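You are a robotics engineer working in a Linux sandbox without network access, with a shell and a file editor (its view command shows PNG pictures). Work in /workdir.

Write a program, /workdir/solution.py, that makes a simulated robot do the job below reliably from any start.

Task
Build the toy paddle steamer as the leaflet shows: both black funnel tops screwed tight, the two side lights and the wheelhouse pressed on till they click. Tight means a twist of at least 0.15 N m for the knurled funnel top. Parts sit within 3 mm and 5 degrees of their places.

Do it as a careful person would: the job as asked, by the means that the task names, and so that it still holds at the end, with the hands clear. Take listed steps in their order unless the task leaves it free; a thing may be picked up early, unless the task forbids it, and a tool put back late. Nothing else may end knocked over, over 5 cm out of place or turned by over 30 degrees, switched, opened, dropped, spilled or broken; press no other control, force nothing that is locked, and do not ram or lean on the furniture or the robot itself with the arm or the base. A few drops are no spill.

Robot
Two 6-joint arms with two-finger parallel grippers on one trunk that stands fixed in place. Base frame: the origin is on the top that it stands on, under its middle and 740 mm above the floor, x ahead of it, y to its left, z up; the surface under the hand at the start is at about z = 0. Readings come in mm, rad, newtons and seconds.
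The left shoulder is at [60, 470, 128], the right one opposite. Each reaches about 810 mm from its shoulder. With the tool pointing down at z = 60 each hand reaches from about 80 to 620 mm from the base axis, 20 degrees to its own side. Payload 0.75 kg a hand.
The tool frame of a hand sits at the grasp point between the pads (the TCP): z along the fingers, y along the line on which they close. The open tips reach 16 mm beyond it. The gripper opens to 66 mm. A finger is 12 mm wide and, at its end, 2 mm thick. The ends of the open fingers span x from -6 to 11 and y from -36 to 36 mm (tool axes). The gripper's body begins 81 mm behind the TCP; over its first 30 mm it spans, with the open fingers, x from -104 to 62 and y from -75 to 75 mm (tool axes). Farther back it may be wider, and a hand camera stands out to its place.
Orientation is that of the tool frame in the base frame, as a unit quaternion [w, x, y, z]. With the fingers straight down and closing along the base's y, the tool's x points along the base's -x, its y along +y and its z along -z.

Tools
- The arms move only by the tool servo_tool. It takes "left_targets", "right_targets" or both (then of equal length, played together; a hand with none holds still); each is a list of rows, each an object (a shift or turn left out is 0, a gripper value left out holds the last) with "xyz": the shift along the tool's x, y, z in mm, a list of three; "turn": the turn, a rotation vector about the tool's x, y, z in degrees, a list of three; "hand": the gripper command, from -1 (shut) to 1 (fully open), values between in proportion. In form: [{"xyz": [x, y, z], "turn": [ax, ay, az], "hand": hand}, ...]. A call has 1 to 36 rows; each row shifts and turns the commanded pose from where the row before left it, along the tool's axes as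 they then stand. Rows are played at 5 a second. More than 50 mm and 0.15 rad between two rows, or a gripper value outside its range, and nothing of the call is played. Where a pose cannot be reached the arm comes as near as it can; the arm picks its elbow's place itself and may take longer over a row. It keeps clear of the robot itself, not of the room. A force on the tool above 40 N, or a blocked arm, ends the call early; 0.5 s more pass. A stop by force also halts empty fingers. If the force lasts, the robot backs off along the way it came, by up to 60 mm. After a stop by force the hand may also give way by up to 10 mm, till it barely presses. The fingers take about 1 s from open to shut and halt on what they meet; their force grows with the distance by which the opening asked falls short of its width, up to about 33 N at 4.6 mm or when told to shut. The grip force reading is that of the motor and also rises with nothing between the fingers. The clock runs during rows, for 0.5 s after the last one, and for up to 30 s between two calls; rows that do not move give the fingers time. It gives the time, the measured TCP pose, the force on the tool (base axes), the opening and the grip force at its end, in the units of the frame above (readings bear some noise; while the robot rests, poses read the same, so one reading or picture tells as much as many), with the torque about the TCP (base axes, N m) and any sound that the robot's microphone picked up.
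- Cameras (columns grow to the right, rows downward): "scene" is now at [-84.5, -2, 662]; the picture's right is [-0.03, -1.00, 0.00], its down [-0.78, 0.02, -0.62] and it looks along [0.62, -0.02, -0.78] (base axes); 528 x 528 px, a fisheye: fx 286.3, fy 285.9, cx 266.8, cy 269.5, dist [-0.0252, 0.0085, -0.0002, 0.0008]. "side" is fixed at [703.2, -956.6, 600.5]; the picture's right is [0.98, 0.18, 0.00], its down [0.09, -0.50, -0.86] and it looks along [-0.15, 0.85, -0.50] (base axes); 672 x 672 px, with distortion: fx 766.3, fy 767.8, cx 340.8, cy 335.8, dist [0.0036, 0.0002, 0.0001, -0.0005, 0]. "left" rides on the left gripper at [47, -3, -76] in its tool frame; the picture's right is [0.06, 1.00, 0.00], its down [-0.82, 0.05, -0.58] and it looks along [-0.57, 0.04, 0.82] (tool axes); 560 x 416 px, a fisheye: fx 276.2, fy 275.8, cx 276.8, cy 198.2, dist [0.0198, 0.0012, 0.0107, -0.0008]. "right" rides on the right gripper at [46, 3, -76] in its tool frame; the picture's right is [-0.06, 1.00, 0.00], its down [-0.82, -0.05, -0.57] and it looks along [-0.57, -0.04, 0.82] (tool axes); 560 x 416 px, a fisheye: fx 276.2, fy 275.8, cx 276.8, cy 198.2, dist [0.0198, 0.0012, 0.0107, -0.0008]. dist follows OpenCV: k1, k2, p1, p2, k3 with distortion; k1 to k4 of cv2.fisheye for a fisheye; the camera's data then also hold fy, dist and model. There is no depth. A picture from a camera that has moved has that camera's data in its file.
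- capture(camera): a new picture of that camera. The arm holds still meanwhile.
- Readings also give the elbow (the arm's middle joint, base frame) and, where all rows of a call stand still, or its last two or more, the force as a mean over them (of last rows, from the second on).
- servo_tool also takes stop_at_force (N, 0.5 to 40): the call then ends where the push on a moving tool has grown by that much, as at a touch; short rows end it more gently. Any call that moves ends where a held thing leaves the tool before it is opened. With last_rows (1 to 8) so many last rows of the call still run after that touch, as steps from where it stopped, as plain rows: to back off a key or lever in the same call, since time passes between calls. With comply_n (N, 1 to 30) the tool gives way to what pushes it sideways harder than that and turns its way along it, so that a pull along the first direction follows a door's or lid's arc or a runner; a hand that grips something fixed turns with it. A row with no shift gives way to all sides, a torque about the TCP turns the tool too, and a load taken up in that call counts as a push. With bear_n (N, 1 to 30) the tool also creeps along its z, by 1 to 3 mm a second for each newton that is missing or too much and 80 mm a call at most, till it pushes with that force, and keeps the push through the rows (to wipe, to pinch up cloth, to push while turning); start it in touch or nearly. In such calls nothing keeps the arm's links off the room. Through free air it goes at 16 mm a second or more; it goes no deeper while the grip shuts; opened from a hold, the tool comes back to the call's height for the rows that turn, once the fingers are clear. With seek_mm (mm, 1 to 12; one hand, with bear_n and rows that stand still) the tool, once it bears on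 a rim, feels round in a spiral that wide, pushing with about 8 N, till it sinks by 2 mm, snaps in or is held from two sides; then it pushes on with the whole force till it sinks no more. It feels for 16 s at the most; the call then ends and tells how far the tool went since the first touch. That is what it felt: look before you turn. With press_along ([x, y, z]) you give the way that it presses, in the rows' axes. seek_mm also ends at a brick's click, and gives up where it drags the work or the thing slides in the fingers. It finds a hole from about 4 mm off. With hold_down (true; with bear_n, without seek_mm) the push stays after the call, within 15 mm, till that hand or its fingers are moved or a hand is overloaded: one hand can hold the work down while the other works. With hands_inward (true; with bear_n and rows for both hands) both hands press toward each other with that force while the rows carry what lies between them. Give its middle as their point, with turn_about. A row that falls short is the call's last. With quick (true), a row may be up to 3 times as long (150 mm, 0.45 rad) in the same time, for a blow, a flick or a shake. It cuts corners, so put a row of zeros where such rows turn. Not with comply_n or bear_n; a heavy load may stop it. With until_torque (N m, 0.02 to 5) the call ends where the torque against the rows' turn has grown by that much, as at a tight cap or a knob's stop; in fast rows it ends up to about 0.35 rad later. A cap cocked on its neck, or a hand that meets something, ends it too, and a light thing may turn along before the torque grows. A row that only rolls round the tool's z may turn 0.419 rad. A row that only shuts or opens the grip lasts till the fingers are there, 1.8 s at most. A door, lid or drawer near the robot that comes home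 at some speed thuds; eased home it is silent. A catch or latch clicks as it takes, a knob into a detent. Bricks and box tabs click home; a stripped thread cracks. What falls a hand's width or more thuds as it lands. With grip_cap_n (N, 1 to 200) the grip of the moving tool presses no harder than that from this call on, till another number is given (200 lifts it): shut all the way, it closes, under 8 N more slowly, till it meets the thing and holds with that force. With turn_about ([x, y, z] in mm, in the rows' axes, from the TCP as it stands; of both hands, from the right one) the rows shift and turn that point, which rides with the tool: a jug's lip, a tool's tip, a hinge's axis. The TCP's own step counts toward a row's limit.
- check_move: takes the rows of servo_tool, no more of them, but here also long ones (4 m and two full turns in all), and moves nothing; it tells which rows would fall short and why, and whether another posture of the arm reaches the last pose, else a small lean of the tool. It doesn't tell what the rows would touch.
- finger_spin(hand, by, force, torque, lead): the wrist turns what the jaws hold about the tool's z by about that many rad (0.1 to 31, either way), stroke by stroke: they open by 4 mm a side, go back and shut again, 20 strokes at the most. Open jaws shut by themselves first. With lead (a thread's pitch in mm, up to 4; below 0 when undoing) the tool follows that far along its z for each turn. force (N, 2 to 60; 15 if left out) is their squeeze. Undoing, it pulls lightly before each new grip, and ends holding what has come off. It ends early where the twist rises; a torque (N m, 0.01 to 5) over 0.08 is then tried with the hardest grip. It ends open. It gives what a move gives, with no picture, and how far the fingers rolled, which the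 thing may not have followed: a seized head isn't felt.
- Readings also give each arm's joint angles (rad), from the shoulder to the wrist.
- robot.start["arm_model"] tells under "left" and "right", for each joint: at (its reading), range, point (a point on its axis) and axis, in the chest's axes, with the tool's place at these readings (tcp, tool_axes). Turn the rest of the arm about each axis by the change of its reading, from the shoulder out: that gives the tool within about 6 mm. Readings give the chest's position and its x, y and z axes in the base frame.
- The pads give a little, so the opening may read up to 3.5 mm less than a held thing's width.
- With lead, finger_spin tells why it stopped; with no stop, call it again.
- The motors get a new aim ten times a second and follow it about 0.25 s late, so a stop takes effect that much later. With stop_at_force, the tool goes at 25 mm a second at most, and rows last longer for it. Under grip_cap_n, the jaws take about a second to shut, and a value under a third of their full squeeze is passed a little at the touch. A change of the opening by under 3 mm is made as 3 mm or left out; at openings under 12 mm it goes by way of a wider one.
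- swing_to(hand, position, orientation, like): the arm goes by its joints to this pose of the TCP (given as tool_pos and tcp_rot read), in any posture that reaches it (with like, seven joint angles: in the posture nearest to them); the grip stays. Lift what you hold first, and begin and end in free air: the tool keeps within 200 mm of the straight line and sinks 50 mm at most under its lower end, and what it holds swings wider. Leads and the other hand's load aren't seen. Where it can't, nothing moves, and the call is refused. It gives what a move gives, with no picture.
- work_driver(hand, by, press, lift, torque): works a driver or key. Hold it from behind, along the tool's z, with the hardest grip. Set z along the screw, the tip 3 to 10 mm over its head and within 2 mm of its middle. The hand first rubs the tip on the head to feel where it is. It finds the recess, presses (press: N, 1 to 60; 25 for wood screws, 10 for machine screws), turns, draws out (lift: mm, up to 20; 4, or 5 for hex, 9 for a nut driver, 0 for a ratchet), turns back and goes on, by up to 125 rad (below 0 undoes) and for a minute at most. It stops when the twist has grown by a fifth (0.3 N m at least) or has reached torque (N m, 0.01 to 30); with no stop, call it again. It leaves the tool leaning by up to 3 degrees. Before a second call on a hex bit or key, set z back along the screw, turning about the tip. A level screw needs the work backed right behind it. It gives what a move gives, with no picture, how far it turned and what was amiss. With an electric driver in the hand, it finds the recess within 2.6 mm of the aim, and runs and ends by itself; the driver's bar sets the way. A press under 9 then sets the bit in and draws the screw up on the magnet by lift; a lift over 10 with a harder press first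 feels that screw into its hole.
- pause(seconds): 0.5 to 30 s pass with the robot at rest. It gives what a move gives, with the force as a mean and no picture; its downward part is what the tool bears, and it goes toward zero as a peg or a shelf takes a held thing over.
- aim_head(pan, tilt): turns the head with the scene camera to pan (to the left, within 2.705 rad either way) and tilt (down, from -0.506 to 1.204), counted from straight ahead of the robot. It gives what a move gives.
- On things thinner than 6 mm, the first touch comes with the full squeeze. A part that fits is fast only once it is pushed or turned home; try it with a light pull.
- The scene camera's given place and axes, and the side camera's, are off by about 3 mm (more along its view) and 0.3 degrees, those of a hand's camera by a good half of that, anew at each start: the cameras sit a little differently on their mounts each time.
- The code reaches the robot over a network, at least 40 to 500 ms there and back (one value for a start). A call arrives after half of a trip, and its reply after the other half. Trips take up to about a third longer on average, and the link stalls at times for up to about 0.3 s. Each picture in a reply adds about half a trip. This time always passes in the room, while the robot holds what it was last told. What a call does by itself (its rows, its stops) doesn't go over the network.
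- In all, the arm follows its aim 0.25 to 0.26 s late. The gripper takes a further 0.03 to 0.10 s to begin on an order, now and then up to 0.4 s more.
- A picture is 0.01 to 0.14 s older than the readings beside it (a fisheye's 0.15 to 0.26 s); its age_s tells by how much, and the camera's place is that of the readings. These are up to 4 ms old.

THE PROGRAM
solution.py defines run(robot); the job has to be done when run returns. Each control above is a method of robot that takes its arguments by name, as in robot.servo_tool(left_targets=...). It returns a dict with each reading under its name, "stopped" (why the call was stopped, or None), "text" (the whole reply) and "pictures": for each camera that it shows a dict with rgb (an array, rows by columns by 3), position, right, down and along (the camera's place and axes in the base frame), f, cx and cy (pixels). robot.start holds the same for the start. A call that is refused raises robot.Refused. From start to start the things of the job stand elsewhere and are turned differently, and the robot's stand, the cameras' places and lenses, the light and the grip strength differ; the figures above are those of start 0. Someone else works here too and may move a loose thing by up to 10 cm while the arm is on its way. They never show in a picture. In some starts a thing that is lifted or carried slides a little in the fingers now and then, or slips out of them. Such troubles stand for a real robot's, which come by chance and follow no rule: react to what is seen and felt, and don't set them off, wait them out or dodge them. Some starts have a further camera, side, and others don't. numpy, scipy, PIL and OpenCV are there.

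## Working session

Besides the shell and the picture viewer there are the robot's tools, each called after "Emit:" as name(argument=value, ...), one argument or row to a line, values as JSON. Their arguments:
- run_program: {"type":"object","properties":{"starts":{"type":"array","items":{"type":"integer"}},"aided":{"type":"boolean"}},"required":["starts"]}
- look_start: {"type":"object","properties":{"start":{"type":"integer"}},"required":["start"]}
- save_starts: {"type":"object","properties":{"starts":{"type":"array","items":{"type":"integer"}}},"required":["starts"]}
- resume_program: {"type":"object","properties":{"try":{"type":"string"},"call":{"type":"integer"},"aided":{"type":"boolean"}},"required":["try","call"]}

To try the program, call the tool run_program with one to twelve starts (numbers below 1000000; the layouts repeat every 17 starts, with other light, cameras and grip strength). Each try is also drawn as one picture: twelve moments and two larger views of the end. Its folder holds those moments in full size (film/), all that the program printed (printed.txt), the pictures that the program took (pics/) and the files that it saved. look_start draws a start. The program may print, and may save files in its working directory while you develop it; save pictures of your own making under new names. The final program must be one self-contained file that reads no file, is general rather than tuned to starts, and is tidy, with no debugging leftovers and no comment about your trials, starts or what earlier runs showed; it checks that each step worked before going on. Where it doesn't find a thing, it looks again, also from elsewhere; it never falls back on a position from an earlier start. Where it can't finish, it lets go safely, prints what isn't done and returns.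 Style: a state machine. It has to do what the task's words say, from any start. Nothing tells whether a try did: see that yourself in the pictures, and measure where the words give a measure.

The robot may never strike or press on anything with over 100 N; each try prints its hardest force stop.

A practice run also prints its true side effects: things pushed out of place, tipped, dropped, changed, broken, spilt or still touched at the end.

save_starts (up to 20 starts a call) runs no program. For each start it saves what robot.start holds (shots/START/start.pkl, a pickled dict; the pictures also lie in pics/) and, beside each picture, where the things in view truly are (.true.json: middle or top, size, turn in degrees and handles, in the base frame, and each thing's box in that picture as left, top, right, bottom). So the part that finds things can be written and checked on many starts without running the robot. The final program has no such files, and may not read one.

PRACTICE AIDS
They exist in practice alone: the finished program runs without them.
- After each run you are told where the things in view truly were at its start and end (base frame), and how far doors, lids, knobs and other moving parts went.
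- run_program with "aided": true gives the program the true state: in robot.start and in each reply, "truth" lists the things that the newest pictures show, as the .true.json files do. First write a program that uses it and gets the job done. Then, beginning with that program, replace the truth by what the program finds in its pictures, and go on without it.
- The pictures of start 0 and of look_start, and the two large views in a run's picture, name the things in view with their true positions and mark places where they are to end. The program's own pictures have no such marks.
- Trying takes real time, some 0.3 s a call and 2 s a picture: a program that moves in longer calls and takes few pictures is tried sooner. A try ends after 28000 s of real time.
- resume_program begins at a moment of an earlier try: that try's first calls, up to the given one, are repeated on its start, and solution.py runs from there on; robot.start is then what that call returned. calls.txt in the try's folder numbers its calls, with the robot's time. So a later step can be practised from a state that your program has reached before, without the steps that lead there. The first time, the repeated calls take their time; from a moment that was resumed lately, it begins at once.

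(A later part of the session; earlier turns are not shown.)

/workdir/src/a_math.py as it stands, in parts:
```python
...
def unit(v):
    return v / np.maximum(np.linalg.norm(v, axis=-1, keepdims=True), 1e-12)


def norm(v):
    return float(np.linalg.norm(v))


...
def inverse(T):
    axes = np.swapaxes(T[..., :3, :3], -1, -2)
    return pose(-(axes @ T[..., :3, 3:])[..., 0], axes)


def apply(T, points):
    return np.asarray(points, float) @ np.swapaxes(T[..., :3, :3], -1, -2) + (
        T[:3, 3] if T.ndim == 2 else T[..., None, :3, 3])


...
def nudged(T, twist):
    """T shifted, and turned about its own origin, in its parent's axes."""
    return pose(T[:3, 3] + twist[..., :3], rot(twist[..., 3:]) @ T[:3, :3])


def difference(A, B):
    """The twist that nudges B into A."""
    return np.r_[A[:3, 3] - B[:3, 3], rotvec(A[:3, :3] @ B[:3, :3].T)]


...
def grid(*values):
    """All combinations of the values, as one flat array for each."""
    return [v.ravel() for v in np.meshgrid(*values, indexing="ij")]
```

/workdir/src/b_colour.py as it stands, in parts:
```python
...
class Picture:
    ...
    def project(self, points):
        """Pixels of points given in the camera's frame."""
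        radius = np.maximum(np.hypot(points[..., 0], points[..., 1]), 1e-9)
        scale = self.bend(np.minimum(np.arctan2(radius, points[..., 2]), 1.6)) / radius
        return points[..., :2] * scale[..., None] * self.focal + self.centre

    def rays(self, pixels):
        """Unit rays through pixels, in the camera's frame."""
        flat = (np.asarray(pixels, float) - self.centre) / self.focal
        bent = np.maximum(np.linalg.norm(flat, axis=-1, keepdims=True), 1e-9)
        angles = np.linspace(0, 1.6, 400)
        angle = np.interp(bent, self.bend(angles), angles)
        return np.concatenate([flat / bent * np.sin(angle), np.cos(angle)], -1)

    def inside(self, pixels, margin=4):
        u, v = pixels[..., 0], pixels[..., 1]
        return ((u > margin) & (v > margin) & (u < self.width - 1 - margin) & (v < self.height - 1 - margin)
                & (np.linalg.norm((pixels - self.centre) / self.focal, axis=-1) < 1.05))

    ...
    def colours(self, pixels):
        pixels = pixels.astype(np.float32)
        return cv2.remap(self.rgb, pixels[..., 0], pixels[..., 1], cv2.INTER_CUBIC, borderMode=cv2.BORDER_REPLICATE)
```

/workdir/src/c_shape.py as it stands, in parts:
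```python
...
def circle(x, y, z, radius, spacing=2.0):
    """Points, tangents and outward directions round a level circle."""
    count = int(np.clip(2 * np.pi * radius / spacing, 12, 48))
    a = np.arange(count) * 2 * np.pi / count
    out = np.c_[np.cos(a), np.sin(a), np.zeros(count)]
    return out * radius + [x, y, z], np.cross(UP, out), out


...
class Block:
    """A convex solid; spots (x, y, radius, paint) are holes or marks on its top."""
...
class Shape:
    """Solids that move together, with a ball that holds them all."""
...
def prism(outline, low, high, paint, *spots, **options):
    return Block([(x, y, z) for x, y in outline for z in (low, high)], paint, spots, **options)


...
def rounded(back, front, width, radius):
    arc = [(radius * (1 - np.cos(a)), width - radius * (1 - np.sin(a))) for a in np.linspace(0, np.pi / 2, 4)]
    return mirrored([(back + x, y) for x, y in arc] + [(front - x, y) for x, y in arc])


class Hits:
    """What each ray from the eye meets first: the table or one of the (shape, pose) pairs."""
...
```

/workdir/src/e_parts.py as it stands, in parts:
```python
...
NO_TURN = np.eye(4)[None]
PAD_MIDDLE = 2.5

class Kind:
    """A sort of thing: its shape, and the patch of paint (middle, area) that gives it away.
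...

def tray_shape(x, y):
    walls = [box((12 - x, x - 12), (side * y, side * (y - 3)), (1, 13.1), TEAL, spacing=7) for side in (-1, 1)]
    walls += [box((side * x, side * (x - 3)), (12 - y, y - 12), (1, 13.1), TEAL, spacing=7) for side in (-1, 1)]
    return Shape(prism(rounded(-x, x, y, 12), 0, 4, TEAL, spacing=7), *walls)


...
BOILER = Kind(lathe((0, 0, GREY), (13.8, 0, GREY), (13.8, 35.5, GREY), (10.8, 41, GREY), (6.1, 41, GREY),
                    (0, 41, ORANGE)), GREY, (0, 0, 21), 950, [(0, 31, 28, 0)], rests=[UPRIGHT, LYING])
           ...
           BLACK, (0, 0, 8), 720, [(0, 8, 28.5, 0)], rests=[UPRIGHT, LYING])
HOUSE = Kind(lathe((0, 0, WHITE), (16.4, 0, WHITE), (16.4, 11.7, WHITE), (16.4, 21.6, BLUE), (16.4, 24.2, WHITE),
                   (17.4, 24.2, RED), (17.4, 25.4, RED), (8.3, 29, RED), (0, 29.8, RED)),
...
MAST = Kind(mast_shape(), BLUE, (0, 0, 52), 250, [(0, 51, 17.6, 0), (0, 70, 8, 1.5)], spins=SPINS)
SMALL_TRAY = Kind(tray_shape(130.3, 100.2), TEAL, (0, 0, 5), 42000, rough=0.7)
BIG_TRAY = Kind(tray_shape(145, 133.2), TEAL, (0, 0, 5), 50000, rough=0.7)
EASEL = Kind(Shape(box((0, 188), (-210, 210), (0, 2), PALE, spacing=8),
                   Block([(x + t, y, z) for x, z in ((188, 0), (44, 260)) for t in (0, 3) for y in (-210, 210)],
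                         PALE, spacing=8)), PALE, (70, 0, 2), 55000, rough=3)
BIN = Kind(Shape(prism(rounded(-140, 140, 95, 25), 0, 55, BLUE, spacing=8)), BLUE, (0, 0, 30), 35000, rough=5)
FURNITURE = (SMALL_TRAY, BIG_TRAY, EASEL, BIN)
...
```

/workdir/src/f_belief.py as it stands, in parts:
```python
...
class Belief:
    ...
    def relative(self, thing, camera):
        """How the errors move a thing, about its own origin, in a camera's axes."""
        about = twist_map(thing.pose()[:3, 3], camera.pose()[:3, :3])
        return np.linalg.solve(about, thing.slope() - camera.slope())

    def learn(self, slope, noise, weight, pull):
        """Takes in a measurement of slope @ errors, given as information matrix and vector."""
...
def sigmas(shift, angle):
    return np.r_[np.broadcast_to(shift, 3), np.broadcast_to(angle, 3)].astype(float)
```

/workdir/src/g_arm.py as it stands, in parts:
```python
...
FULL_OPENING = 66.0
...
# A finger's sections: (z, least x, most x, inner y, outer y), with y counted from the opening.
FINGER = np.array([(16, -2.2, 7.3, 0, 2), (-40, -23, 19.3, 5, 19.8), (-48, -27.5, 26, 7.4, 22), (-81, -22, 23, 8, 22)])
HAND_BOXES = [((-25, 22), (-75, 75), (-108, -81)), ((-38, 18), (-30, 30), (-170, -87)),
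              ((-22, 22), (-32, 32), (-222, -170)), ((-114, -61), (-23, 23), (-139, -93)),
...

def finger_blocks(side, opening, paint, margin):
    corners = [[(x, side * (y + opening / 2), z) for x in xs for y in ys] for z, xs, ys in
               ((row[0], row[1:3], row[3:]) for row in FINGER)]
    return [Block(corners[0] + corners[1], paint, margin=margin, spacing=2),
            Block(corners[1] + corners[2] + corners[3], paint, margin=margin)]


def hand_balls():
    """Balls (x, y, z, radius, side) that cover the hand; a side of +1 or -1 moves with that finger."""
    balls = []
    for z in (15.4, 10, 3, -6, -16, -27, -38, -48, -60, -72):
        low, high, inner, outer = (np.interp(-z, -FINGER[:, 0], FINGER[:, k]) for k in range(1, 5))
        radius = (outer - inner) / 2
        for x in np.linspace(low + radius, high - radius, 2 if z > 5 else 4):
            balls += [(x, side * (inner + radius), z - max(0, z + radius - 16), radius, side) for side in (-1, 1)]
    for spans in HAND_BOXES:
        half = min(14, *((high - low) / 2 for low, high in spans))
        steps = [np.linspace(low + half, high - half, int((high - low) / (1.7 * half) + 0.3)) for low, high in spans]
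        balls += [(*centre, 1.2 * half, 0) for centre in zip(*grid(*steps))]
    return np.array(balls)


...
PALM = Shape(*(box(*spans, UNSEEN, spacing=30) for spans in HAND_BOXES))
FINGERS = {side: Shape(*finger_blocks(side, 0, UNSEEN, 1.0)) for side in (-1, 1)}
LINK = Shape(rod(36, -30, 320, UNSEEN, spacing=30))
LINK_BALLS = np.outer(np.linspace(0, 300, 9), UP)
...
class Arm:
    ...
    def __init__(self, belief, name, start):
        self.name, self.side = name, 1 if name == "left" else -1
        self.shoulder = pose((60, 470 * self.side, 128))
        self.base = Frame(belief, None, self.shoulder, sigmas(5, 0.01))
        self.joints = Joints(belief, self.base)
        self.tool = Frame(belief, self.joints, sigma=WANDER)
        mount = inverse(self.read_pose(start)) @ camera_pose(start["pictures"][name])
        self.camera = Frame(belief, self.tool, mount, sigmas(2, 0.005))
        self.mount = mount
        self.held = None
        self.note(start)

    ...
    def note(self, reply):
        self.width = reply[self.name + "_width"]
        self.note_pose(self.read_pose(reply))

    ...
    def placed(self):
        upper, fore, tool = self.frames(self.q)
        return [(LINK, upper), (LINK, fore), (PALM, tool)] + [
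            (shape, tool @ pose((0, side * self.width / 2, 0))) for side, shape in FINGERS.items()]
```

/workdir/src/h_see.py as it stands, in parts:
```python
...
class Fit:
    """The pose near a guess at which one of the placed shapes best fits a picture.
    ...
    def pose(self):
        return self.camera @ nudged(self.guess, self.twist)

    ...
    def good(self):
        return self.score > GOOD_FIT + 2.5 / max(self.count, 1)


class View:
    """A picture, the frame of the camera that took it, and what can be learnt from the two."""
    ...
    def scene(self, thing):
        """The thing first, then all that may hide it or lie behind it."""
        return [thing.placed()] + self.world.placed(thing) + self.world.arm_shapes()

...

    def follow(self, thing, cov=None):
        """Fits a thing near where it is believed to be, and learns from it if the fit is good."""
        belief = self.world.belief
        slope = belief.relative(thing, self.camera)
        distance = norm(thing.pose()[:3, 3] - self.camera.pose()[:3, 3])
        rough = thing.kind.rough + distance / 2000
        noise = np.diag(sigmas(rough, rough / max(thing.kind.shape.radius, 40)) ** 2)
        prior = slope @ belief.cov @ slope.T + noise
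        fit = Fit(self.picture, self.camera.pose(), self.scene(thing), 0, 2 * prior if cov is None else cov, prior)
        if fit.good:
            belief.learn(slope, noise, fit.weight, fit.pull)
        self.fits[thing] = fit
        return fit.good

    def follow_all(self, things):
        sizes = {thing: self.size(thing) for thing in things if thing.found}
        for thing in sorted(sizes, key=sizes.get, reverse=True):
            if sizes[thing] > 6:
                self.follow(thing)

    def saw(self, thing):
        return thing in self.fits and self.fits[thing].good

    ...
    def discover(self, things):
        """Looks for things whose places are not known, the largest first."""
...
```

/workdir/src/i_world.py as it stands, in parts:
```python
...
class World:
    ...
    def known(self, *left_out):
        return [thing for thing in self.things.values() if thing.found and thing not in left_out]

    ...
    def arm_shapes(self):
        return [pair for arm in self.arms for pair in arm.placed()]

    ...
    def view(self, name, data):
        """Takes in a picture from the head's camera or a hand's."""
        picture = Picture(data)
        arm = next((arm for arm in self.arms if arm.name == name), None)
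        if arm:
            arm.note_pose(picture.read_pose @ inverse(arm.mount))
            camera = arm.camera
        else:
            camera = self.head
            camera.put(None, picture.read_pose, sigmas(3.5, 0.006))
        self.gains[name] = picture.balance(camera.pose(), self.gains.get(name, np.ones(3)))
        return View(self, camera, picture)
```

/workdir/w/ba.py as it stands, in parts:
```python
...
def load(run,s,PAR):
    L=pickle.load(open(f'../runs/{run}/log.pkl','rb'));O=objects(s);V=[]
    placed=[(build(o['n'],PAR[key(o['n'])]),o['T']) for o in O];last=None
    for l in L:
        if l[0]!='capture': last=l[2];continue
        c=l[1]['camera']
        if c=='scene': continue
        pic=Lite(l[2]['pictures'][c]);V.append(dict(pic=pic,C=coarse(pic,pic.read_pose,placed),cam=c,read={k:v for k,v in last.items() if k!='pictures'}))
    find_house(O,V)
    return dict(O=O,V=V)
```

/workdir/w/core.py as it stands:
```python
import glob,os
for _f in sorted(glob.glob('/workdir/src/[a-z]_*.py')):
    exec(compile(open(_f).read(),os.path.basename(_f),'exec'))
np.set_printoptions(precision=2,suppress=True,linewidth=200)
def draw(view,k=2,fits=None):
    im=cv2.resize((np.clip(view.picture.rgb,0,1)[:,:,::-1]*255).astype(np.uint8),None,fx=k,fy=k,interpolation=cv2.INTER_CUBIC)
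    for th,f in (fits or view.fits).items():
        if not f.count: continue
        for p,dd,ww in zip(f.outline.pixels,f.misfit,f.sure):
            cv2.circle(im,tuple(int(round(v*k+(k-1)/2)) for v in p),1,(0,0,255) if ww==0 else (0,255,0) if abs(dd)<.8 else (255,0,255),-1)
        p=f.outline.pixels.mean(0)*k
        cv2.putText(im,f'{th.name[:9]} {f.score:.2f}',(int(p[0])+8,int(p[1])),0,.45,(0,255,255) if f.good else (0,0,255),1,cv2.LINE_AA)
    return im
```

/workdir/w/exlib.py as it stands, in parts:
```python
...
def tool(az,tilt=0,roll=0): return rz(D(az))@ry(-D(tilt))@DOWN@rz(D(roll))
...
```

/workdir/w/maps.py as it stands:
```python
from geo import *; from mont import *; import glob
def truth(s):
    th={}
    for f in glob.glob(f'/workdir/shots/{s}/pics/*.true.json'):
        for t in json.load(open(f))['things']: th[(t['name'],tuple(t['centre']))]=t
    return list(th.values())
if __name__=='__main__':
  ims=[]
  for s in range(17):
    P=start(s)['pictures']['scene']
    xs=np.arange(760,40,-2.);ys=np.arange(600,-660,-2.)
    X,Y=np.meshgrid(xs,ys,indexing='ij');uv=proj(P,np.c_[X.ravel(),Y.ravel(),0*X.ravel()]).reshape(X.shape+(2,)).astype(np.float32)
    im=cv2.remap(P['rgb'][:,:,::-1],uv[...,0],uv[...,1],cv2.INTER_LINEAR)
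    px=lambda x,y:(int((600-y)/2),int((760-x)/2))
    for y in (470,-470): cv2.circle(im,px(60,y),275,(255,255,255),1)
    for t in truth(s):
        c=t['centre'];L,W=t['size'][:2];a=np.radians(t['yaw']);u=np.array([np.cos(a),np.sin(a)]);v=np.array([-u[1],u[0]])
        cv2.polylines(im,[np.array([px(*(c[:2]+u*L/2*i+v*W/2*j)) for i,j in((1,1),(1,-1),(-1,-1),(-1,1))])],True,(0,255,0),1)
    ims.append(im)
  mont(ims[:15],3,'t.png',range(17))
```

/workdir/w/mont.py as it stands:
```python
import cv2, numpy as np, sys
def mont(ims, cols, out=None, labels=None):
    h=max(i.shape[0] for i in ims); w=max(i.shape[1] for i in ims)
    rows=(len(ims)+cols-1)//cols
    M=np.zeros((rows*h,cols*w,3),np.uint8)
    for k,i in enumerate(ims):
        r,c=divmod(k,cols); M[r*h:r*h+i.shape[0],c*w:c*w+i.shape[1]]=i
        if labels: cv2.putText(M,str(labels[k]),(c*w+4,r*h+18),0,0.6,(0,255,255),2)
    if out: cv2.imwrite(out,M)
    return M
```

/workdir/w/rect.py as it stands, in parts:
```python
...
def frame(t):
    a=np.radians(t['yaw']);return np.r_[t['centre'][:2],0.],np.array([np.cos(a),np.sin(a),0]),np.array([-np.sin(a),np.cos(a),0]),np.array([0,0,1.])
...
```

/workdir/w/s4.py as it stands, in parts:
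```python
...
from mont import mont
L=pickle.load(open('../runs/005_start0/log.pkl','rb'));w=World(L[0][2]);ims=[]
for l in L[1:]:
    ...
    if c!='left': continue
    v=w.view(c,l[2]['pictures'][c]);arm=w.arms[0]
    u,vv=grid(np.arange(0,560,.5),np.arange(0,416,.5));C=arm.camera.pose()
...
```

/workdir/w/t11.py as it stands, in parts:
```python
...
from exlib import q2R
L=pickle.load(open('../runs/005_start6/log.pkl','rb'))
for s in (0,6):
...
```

View /workdir/w/t.png

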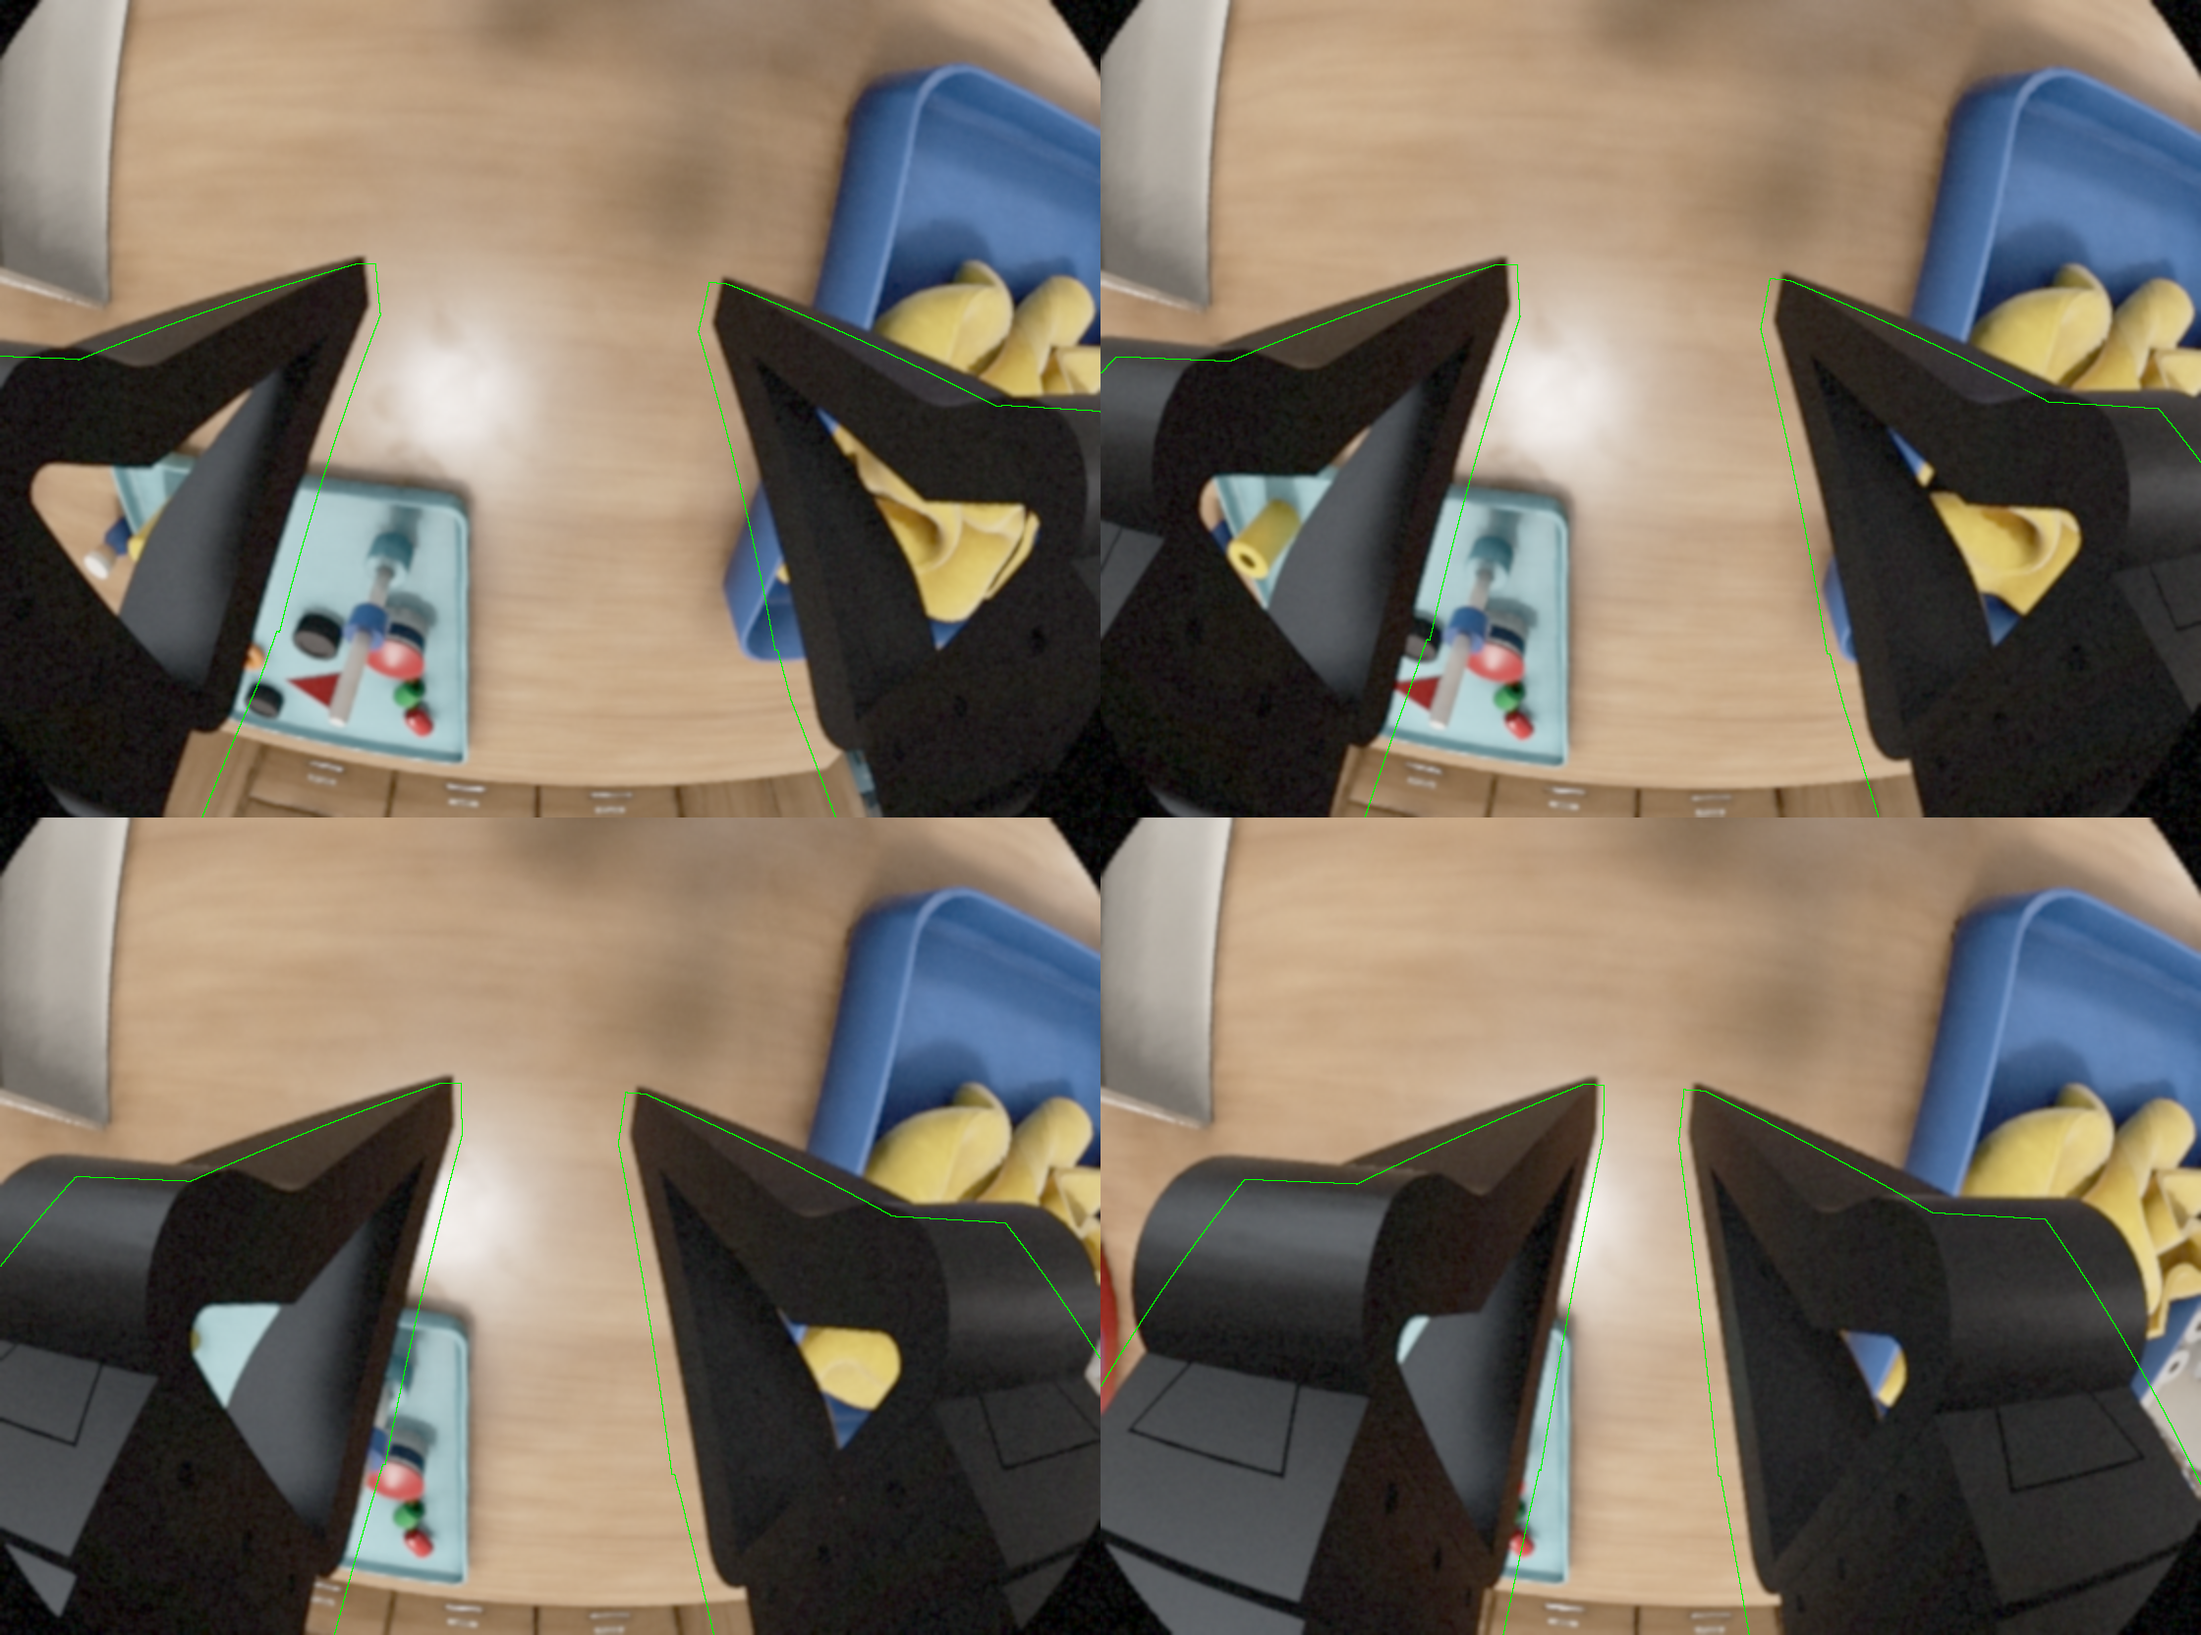

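```bash
cd /workdir/w; cat > s5.py <<'E'
from core import *
import pickle
from mont import mont
from scipy.optimize import least_squares
# silhouette points of the fingers: dark/bright edges, then fit lines + mounts
data=[]
def pics(run):
    L=pickle.load(open(f'../runs/{run}/log.pkl','rb'));w=World(L[0][2]);seen={}
    for l in L[1:]:
        if l[0]!='capture':
            for a in w.arms: a.note(l[2])
            continue
        c=l[1]['camera']
        if c=='scene': continue
        arm=w.arms[c=='right'];k=(c,round(arm.width/5))
        if seen.get(k,0)>=(1 if run[:3]=='005' else 2) or arm.width<10: continue
        seen[k]=seen.get(k,0)+1
        v=w.view(c,l[2]['pictures'][c]);v.picture.match=v.picture.match.astype(np.float16);yield (run[-1],c),v.picture,arm.mount,arm.width
for run in ('005_start0','005_start6','004_start3','004_start9'): data+=list(pics(run))
keys=sorted(set(d[0] for d in data));print(len(data),keys)
def lines(p,width):
    xl,xh,th,kx,ky,bx,by=p;out=[]
    for s in (-1,1):
        h=width/2
        for a,b,n,f in (((xl,h,16),(xh,h,16),4,(.15,.85)),((xh,h,16),(kx,h+ky,-40),25,(.05,.9)),((xl,h+th,16),(bx,h+by,-40),20,(.05,.55))):
            a=np.array(a)*[1,s,1];b=np.array(b)*[1,s,1];t=np.linspace(*f,n)[:,None]
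            out.append(np.hstack([a+(b-a)*t,np.tile(unit(b-a),(n,1))]))
    return np.vstack(out)
def proj(pic,M,L):
    X=apply(inverse(M),L[:,:3]);u=pic.project(X);r=pic.project(X+.1*L[:,3:]@M[:3,:3])-u
    return u,unit(r[:,::-1]*[1,-1])
p=np.array([-2.2,7.3,2,19.3,5,-23,19.8]);m=np.zeros((len(keys),6));p0=p.copy()
for reach in (14,8,4,2):
    obs=[]
    for k,pic,M,wd in data:
        u,n=proj(pic,nudged(M,m[keys.index(k)]),lines(p,wd));st=np.arange(-reach-1,reach+1.1,.25)
        g=pic.colours(u+st[:,None,None]*n).max(2);d=np.abs(g[4:]-g[:-4])*(np.minimum(g[4:],g[:-4])<.3);i=d.argmax(0)
        obs.append((u+st[2:-2][i][:,None]*n,d.max(0)>.08))
    def res(x):
        r=[(x[:7]-p0)/[1,1,1,3,3,5,5],(x[7:].reshape(-1,6)/sigmas(1.5,.004)).ravel()]
        for (k,pic,M,wd),(o,ok) in zip(data,obs):
            u,n=proj(pic,nudged(M,x[7:].reshape(-1,6)[keys.index(k)]),lines(x[:7],wd));e=((u-o)*n).sum(1)*ok/.7;r.append(e/np.sqrt(1+np.abs(e)/2))
        return np.concatenate(r)
    o=least_squares(res,np.r_[p,m.ravel()],x_scale='jac');p=o.x[:7];m=o.x[7:].reshape(-1,6);print(reach,p,np.median(np.abs(o.fun))*1.48*.7)
print(m*[1,1,1,1000,1000,1000])
E
python s5.py
```

```text
26 [('0', 'left'), ('0', 'right'), ('0', 'side'), ('3', 'left'), ('3', 'right'), ('6', 'left'), ('6', 'right'), ('6', 'side'), ('9', 'left'), ('9', 'right')]
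14 [ -1.71   8.13  -0.29  20.6   18.   -23.85   6.61] 0.08123908210695001
8 [ -2.05   8.17  -0.08  18.59  26.85 -22.63   5.71] 0.17312388550146246
4 [ -1.98   8.19  -0.09  18.62  27.07 -22.82   5.78] 0.13789983376591422
2 [ -1.95   8.21  -0.09  18.6   27.13 -22.86   5.8 ] 0.06220903363035561
[[-3.3  -0.4   2.02 -2.32  3.06 -1.15]
 [-1.21 -1.26 -1.33 -2.88  0.55  0.84]
 [ 2.52  4.6   1.26 -6.99  1.52  3.2 ]
 [-0.91 -2.69 -1.   -2.1   0.92 -0.3 ]
 [-2.25 -0.59  2.24  1.04  0.12  1.83]
 [ 0.27 -1.23 -0.84 -0.24 -0.25 -4.49]
 [-0.21 -0.4   1.51 -2.46 -1.9   2.41]
 [ 3.58 -1.39  0.86  3.1  -4.98 -4.62]
 [-1.42 -0.27  2.68 -0.2   2.9  -2.91]
 [ 0.49  0.23 -1.07  1.29 -1.1   0.75]]
```

```bash
cd /workdir/w; sed -i "s/if c=='scene': continue/if c in('scene','side'): continue/" s5.py; cat >> s5.py <<'E'
print([int(ok.sum()) for o,ok in obs],[round(d[3]) for d in data])
ims=[]
for (k,pic,M,wd),(o,ok) in list(zip(data,obs))[:8:2]:
    im=cv2.resize((np.clip(pic.raw,0,1)[:,:,::-1]**.5*255).astype(np.uint8),None,fx=2,fy=2)
    u,n=proj(pic,nudged(M,m[keys.index(k)]),lines(p,wd))
    for a,g in zip(u,ok): cv2.circle(im,tuple(int(v) for v in a*2+.5),1,(0,255,0) if g else (0,0,255),-1)
    ims.append(im[200:,200:900])
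mont(ims,2,'t.png')
E
python s5.py
```

```text
24 [('0', 'left'), ('0', 'right'), ('3', 'left'), ('3', 'right'), ('6', 'left'), ('6', 'right'), ('9', 'left'), ('9', 'right')]
14 [ -1.48   8.58  -0.21  20.62  20.38 -23.15   6.53] 0.10081262653608603
8 [ -1.53   8.64  -0.09  19.13  26.85 -22.26   5.73] 0.18750003019994987
4 [ -1.55   8.65  -0.09  19.06  27.21 -22.33   5.78] 0.17388612095448866
2 [ -1.56   8.64  -0.08  19.12  27.02 -22.24   5.74] 0.10101212233087695
[[-2.77 -0.32  2.04 -1.65  2.18 -0.62]
 [-0.72 -1.25 -1.3  -2.84  0.05  1.02]
 [-0.4  -2.65 -1.01 -1.94  0.52 -0.15]
 [-1.74 -0.59  2.3   1.27 -0.73  1.67]
 [ 0.8  -1.23 -0.82 -0.31 -1.24 -4.57]
 [ 0.28 -0.41  1.52 -2.57 -2.47  2.41]
 [-0.9  -0.29  2.74 -0.48  1.96 -2.89]
 [ 0.96  0.2  -1.08  1.26 -1.27  0.32]]
[91, 90, 93, 87, 94, 86, 95, 91, 88, 87, 93, 87, 94, 91, 95, 94, 95, 95, 90, 95, 96, 94, 84, 98] [66, 66, 50, 50, 33, 33, 17, 17, 66, 66, 50, 50, 33, 33, 17, 17, 66, 66, 66, 66, 66, 66, 66, 66]
```

View /workdir/w/t.png

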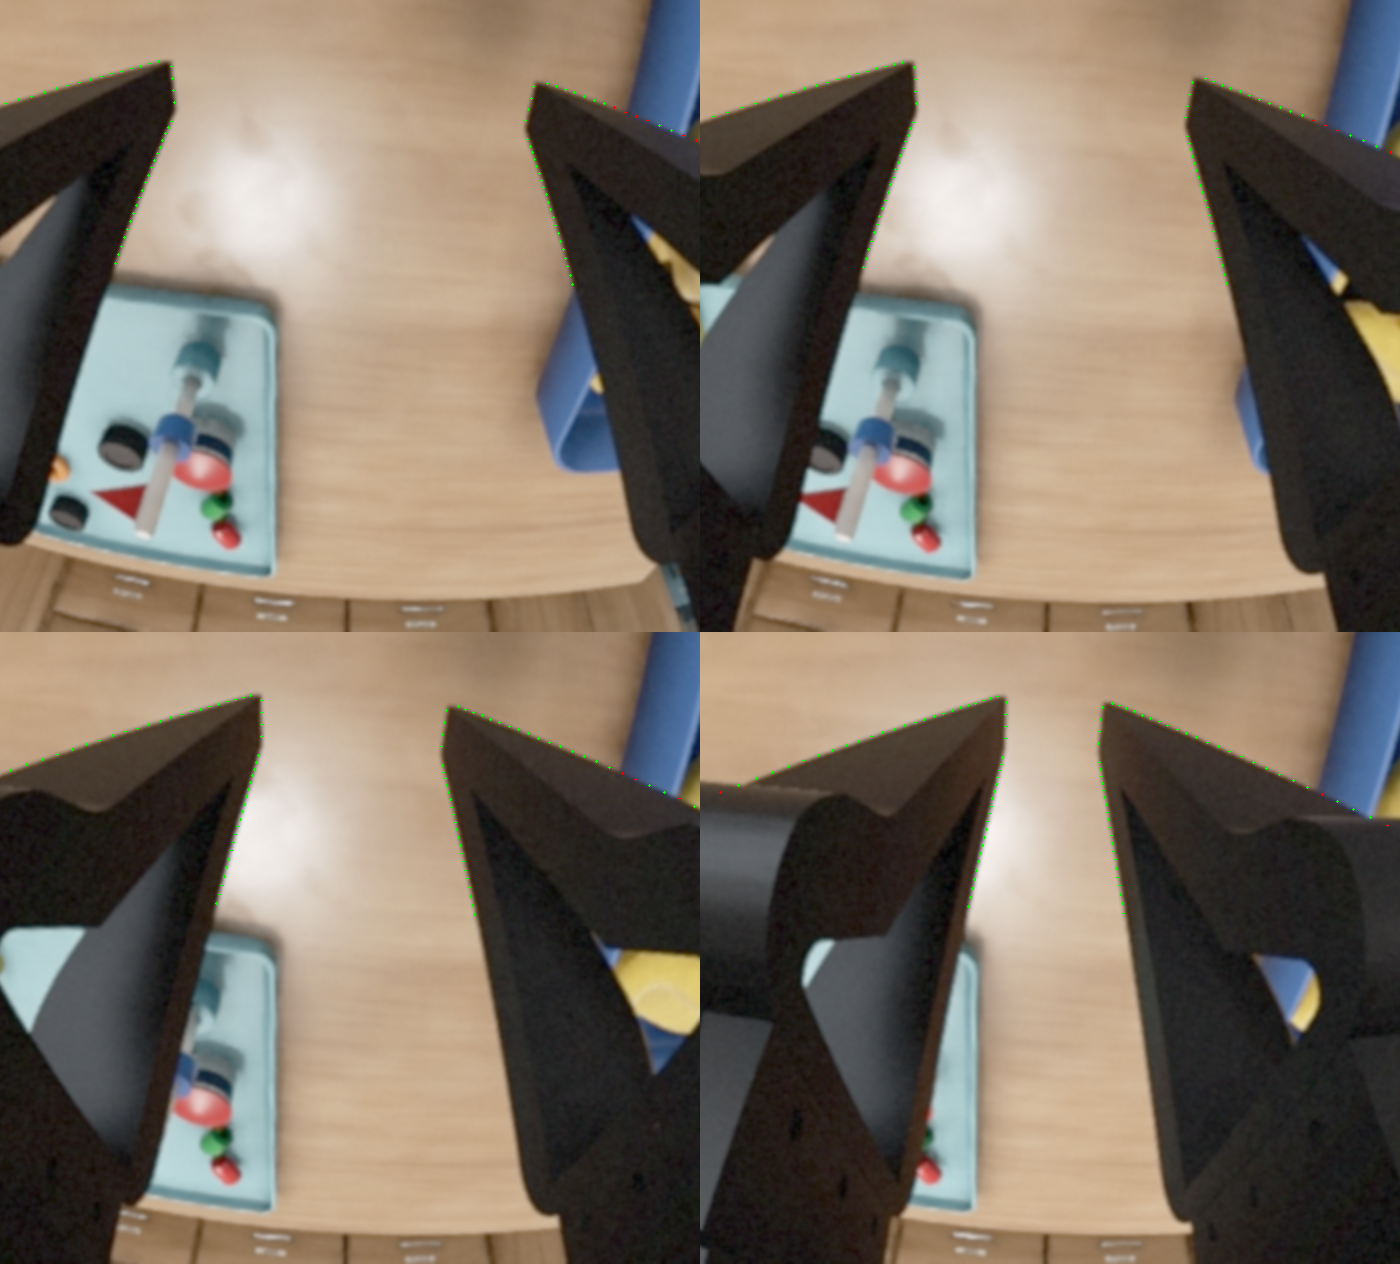

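```bash
cd /workdir/src; python - <<'E'
s=open('g_arm.py').read()
a=s.index('FINGER = np.array');b=s.index('HAND_BOXES')
s=s[:a]+'''FINGER = np.array([(16, -1.6, 8.6, 0, 0.1), (-14, -12.7, 14.2, 3.1, 14.5), (-40, -22.3, 19.1, 5.7, 27),
                   (-46, -27.5, 27, 6.6, 28.5), (-81, -22, 25, 8, 28.5)])
'''+s[b:]
a=s.index('def finger_blocks');b=s.index('def hand_balls')
s=s[:a]+'''def finger_blocks(side, opening, tip_paint, margin):
    corners = [[(x, side * (y + opening / 2), row[0]) for x in row[1:3] for y in row[3:]] for row in FINGER]
    return [Block(corners[0] + corners[1], tip_paint, margin=margin, spacing=1),
            Block(corners[1] + corners[2], UNSEEN, margin=margin, spacing=20),
            Block(corners[2] + corners[3] + corners[4], UNSEEN, margin=2 * margin, spacing=20)]


'''+s[b:]
s=s.replace("""    for z in (15.4, 10, 3, -6, -16, -27, -38, -48, -60, -72):""","""    for z in (15.4, 11, 5, -2, -10, -19, -29, -40, -52, -68):""")
s=s.replace("radius = (outer - inner) / 2\n","radius = max(1, (outer - inner) / 2)\n")
s=s.replace("2 if z > 5 else 4","2 if z > 6 else 3")
s=s.replace("finger_blocks(side, 0, UNSEEN, 1.0)","finger_blocks(side, 0, UNSEEN, 0.6)")
s=s.replace("""LINK = Shape""","""OPEN_FINGERS = Shape(*finger_blocks(-1, FULL_OPENING, BLACK, 0), *finger_blocks(1, FULL_OPENING, BLACK, 0))
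LINK = Shape""")
s=s.replace("        self.held = None\n","        self.held, self.calibrated = None, False\n")
open('g_arm.py','w').write(s)

s=open('e_parts.py').read()
s=s.replace("PAD_MIDDLE = 2.5","PAD_MIDDLE = 3.0")
s=s.replace("""BIN = Kind(Shape(prism(rounded(-140, 140, 95, 25), 0, 55, BLUE, spacing=8)), BLUE""","""BIN = Kind(Shape(prism(rounded(-131, 131, 96, 25), 0, 66, BLUE, spacing=8)), BLUE""")
s=s.replace("def tray_shape(x, y):","def tray_shape(x, y, *fittings):").replace("spacing=7), *walls)","spacing=7), *walls, *fittings)")
s=s.replace("tray_shape(130.3, 100.2)","tray_shape(130.3, 100.2, rod(9, 4, 24, TEAL, -92, 60))")
s=s.replace("(16.4, 21.6, BLUE)","(16.4, 21.6, BLACK)")
open('e_parts.py','w').write(s)

s=open('h_see.py').read()
a=s.index('    def follow(self');b=s.index('    def follow_all')
s=s[:a]+'''    def learn(self, frame, placed, rough, cov=None):
        """Fits the first placed shape, which rides on the frame, and learns from it if the fit is good."""
        belief = self.world.belief
        slope = belief.relative(frame, self.camera)
        rough += norm(frame.pose()[:3, 3] - self.camera.pose()[:3, 3]) / 2000
        noise = np.diag(sigmas(rough, rough / max(placed[0][0].radius, 40)) ** 2)
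        prior = slope @ belief.cov @ slope.T + noise
        fit = Fit(self.picture, self.camera.pose(), placed, 0, 2 * prior if cov is None else cov, prior)
        if fit.good:
            belief.learn(slope, noise, fit.weight, fit.pull)
        return fit

    def follow(self, thing, cov=None):
        self.fits[thing] = self.learn(thing, self.scene(thing), thing.kind.rough, cov)
        return self.fits[thing].good

    def calibrate(self, arm):
        """Finds how the camera sits on its mount, from the open fingers."""
        arm.calibrated = self.learn(arm.tool, [(OPEN_FINGERS, arm.tool.pose())], 0.1).good

'''+s[b:]
open('h_see.py','w').write(s)
s=open('i_world.py').read()
s=s.replace("""        return View(self, camera, picture)
""","""        view = View(self, camera, picture)
        if arm and not arm.calibrated and arm.width > FULL_OPENING - 0.5:
            view.calibrate(arm)
        return view
""")
open('i_world.py','w').write(s)
E
cd ../w; cat > s6.py <<'E'
from core import *
import pickle,time,sys
from maps import truth
S={}
for s in (0,3,6,9):
    L=pickle.load(open(f'../runs/004_start{s}/log.pkl','rb'));w=World(L[0][2]);V=[]
    for l in L:
        if l[0]=='capture' and l[1]['camera']=='scene' or l[0]=='start':
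            v=w.view('scene',l[2]['pictures']['scene']);v.discover([w.things[n] for n in('hull','big tray','small tray','easel')])
        elif l[0]!='capture':
            for a in w.arms: a.note(l[2])
    for rep in range(2):
      for l in L[1:]:
        if l[0]!='capture':
            for a in w.arms: a.note(l[2])
            continue
        c=l[1]['camera']
        if c=='scene': continue
        v=w.view(c,l[2]['pictures'][c])
        v.follow_all([t for t in w.known() if t.kind not in(EASEL,BIN)])
        if rep==0: v.discover([t for t in w.things.values() if not t.found and t.kind not in(EASEL,BIN,BOILER)]);continue
        u,vv=grid(np.arange(4,556,2),np.arange(4,412,2));C=v.camera.pose();K=w.known()
        h=Hits(w.placed()+w.arm_shapes(),C[:3,3],v.picture.rays(np.c_[u,vv])@C[:3,:3].T)
        lab=((h.body+1)*32+h.paint*2+(h.rise>.5)).reshape(276,204).astype(np.float32);k=np.ones((3,3),np.uint8)
        ok=(cv2.erode(lab,k)==cv2.dilate(lab,k)).ravel()&v.picture.inside(np.c_[u,vv])&(h.depth<380)
        hsv=cv2.cvtColor(v.picture.rgb,cv2.COLOR_RGB2HSV)[vv,u]
        for i,th in enumerate(K):
            if v.saw(th):
                for p in set(h.paint[ok&(h.body==i)]):
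                    for up in (0,1):
                        m=ok&(h.body==i)&(h.paint==p)&((h.rise>.5)==up)
                        if m.any(): S.setdefault((p,th.name.split()[-1],up),[]).append(hsv[m][::max(1,m.sum()//100)])
        m=ok&(h.paint==WOOD);S.setdefault((WOOD,'table',1),[]).append(hsv[m][::50])
    print(s,[t.name for t in w.things.values() if not t.found],[(difference(a.camera.local,a.mount)[:3]) for a in w.arms])
N='ANY HOLE UNSEEN WOOD TEAL BLUE RED YELLOW TAN GREEN ORANGE WHITE GREY PALE BLACK SKIN'.split()
for k in sorted(S):
    a=np.vstack(S[k])
    if len(a)<60: continue
    m=PAINTS.get(k[0],(0,))[0];a[:,0]=(a[:,0]-m+180)%360-180+m
    print(N[k[0]],k[1],k[2],len(a),np.percentile(a[:,0],[4,50,96]).round().astype(int),np.percentile(a[:,1],[4,50,96]),np.percentile(a[:,2],[4,50,96]))
E
python s6.py
```

```text
0 ['first bin', 'second bin', 'boiler'] [array([-2.84, -0.66,  0.5 ]), array([-0.85, -1.09, -1.93])]
3 ['first bin', 'second bin', 'boiler'] [array([-0.64, -2.39, -1.94]), array([-1.81, -0.8 ,  1.57])]
6 ['first bin', 'second bin', 'boiler'] [array([ 0.5 , -0.28, -0.8 ]), array([ 0.29, -0.88,  1.12])]
9 ['first bin', 'second bin', 'boiler'] [array([-0.69,  0.1 ,  1.83]), array([ 1.11,  0.1 , -1.28])]
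HOLE cabin 1 2630 [-174   48  173] [0.02 0.07 0.46] [0.04 0.25 0.42]
HOLE deck 1 1084 [-177 -165  174] [0.25 0.43 0.92] [0.01 0.16 0.41]
HOLE funnel 1 191 [16 29 97] [0.38 0.93 1.  ] [0.03 0.07 0.17]
HOLE hull 1 2834 [-121   -3    2] [0.44 0.84 0.95] [0.02 0.13 0.48]
HOLE roof 1 409 [-170 -141 -115] [0.4  0.8  0.99] [0.01 0.06 0.35]
WOOD table 1 14335 [ 5 28 30] [0.36 0.52 0.68] [0.28 0.56 0.69]
TEAL tray 0 6082 [139 191 194] [0.3  0.53 0.66] [0.08 0.29 0.47]
TEAL tray 1 7807 [184 188 192] [0.25 0.35 0.48] [0.27 0.64 0.8 ]
BLUE captain 0 925 [215 218 226] [0.74 0.87 0.93] [0.11 0.2  0.34]
BLUE hull 0 2252 [220 222 250] [0.18 0.77 0.83] [0.14 0.21 0.33]
BLUE hull 1 4908 [218 219 221] [0.46 0.74 0.79] [0.51 0.61 0.69]
BLUE mast 0 73 [211 217 218] [0.72 0.84 0.88] [0.27 0.38 0.44]
BLUE mast 1 61 [219 221 223] [0.47 0.76 0.91] [0.25 0.42 0.55]
BLUE roof 0 74 [214 219 222] [0.86 0.89 0.94] [0.24 0.34 0.44]
BLUE roof 1 2714 [218 219 221] [0.36 0.76 0.85] [0.43 0.66 0.82]
RED hull 0 4322 [360 361 364] [0.89 0.95 0.98] [0.15 0.26 0.36]
RED hull 1 1479 [358 361 362] [0.63 0.78 0.85] [0.46 0.71 0.79]
RED light 0 1409 [358 361 361] [0.51 0.85 0.94] [0.2 0.6 0.8]
RED wheelhouse 1 2505 [360 360 362] [0.49 0.81 0.89] [0.4  0.67 0.76]
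YELLOW funnel 0 1052 [30 38 60] [0.52 0.88 0.96] [0.26 0.39 0.53]
YELLOW funnel 1 1052 [42 46 50] [0.55 0.7  0.83] [0.5  0.81 0.89]
YELLOW wheel 0 3187 [32 42 49] [0.53 0.81 0.99] [0.12 0.46 0.81]
TAN deck 0 172 [29 32 37] [0.5  0.66 0.77] [0.23 0.43 0.59]
TAN deck 1 1175 [32 38 44] [0.37 0.45 0.55] [0.54 0.8  0.96]
GREEN hull 1 212 [114 122 127] [0.33 0.42 0.51] [0.36 0.45 0.51]
GREEN light 0 1474 [125 130 135] [0.33 0.75 0.88] [0.17 0.44 0.7 ]
GREEN sailor 0 926 [129 136 143] [0.58 0.66 0.8 ] [0.11 0.22 0.3 ]
ORANGE ring 1 1646 [21 24 26] [0.61 0.75 0.82] [0.54 0.74 0.82]
WHITE cabin 0 3480 [-170 -148  147] [0.02 0.13 0.85] [0.35 0.59 0.82]
WHITE cabin 1 3403 [-16  27 146] [0.01 0.05 0.1 ] [0.85 0.92 1.21]
WHITE captain 1 1164 [ 27  36 137] [0.01 0.05 0.11] [0.52 0.82 0.88]
WHITE hull 0 3758 [-133    9   32] [0.02 0.09 0.24] [0.31 0.52 0.69]
WHITE hull 1 238 [19 28 36] [0.03 0.06 0.14] [0.72 0.84 0.92]
WHITE mast 0 240 [-169   25  154] [0.02 0.09 0.39] [0.42 0.61 0.72]
WHITE sailor 0 70 [ 37  56 103] [0.02 0.04 0.09] [0.48 0.65 0.69]
WHITE sailor 1 499 [ 25  34 131] [0.01 0.04 0.06] [0.57 0.85 0.88]
WHITE wheel 0 720 [ 24  35 145] [0.02 0.09 0.17] [0.46 0.71 0.89]
WHITE wheelhouse 0 100 [-179  140  180] [0.1  0.22 0.29] [0.16 0.25 0.37]
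BLACK top 0 445 [-177 -160  175] [0.24 0.51 0.82] [0.01 0.02 0.04]
BLACK top 1 3838 [-14  18  40] [0.03 0.07 0.15] [0.04 0.16 0.27]
BLACK wheelhouse 0 84 [-159 -152 -142] [0.28 0.82 0.89] [0.06 0.1  0.15]
```

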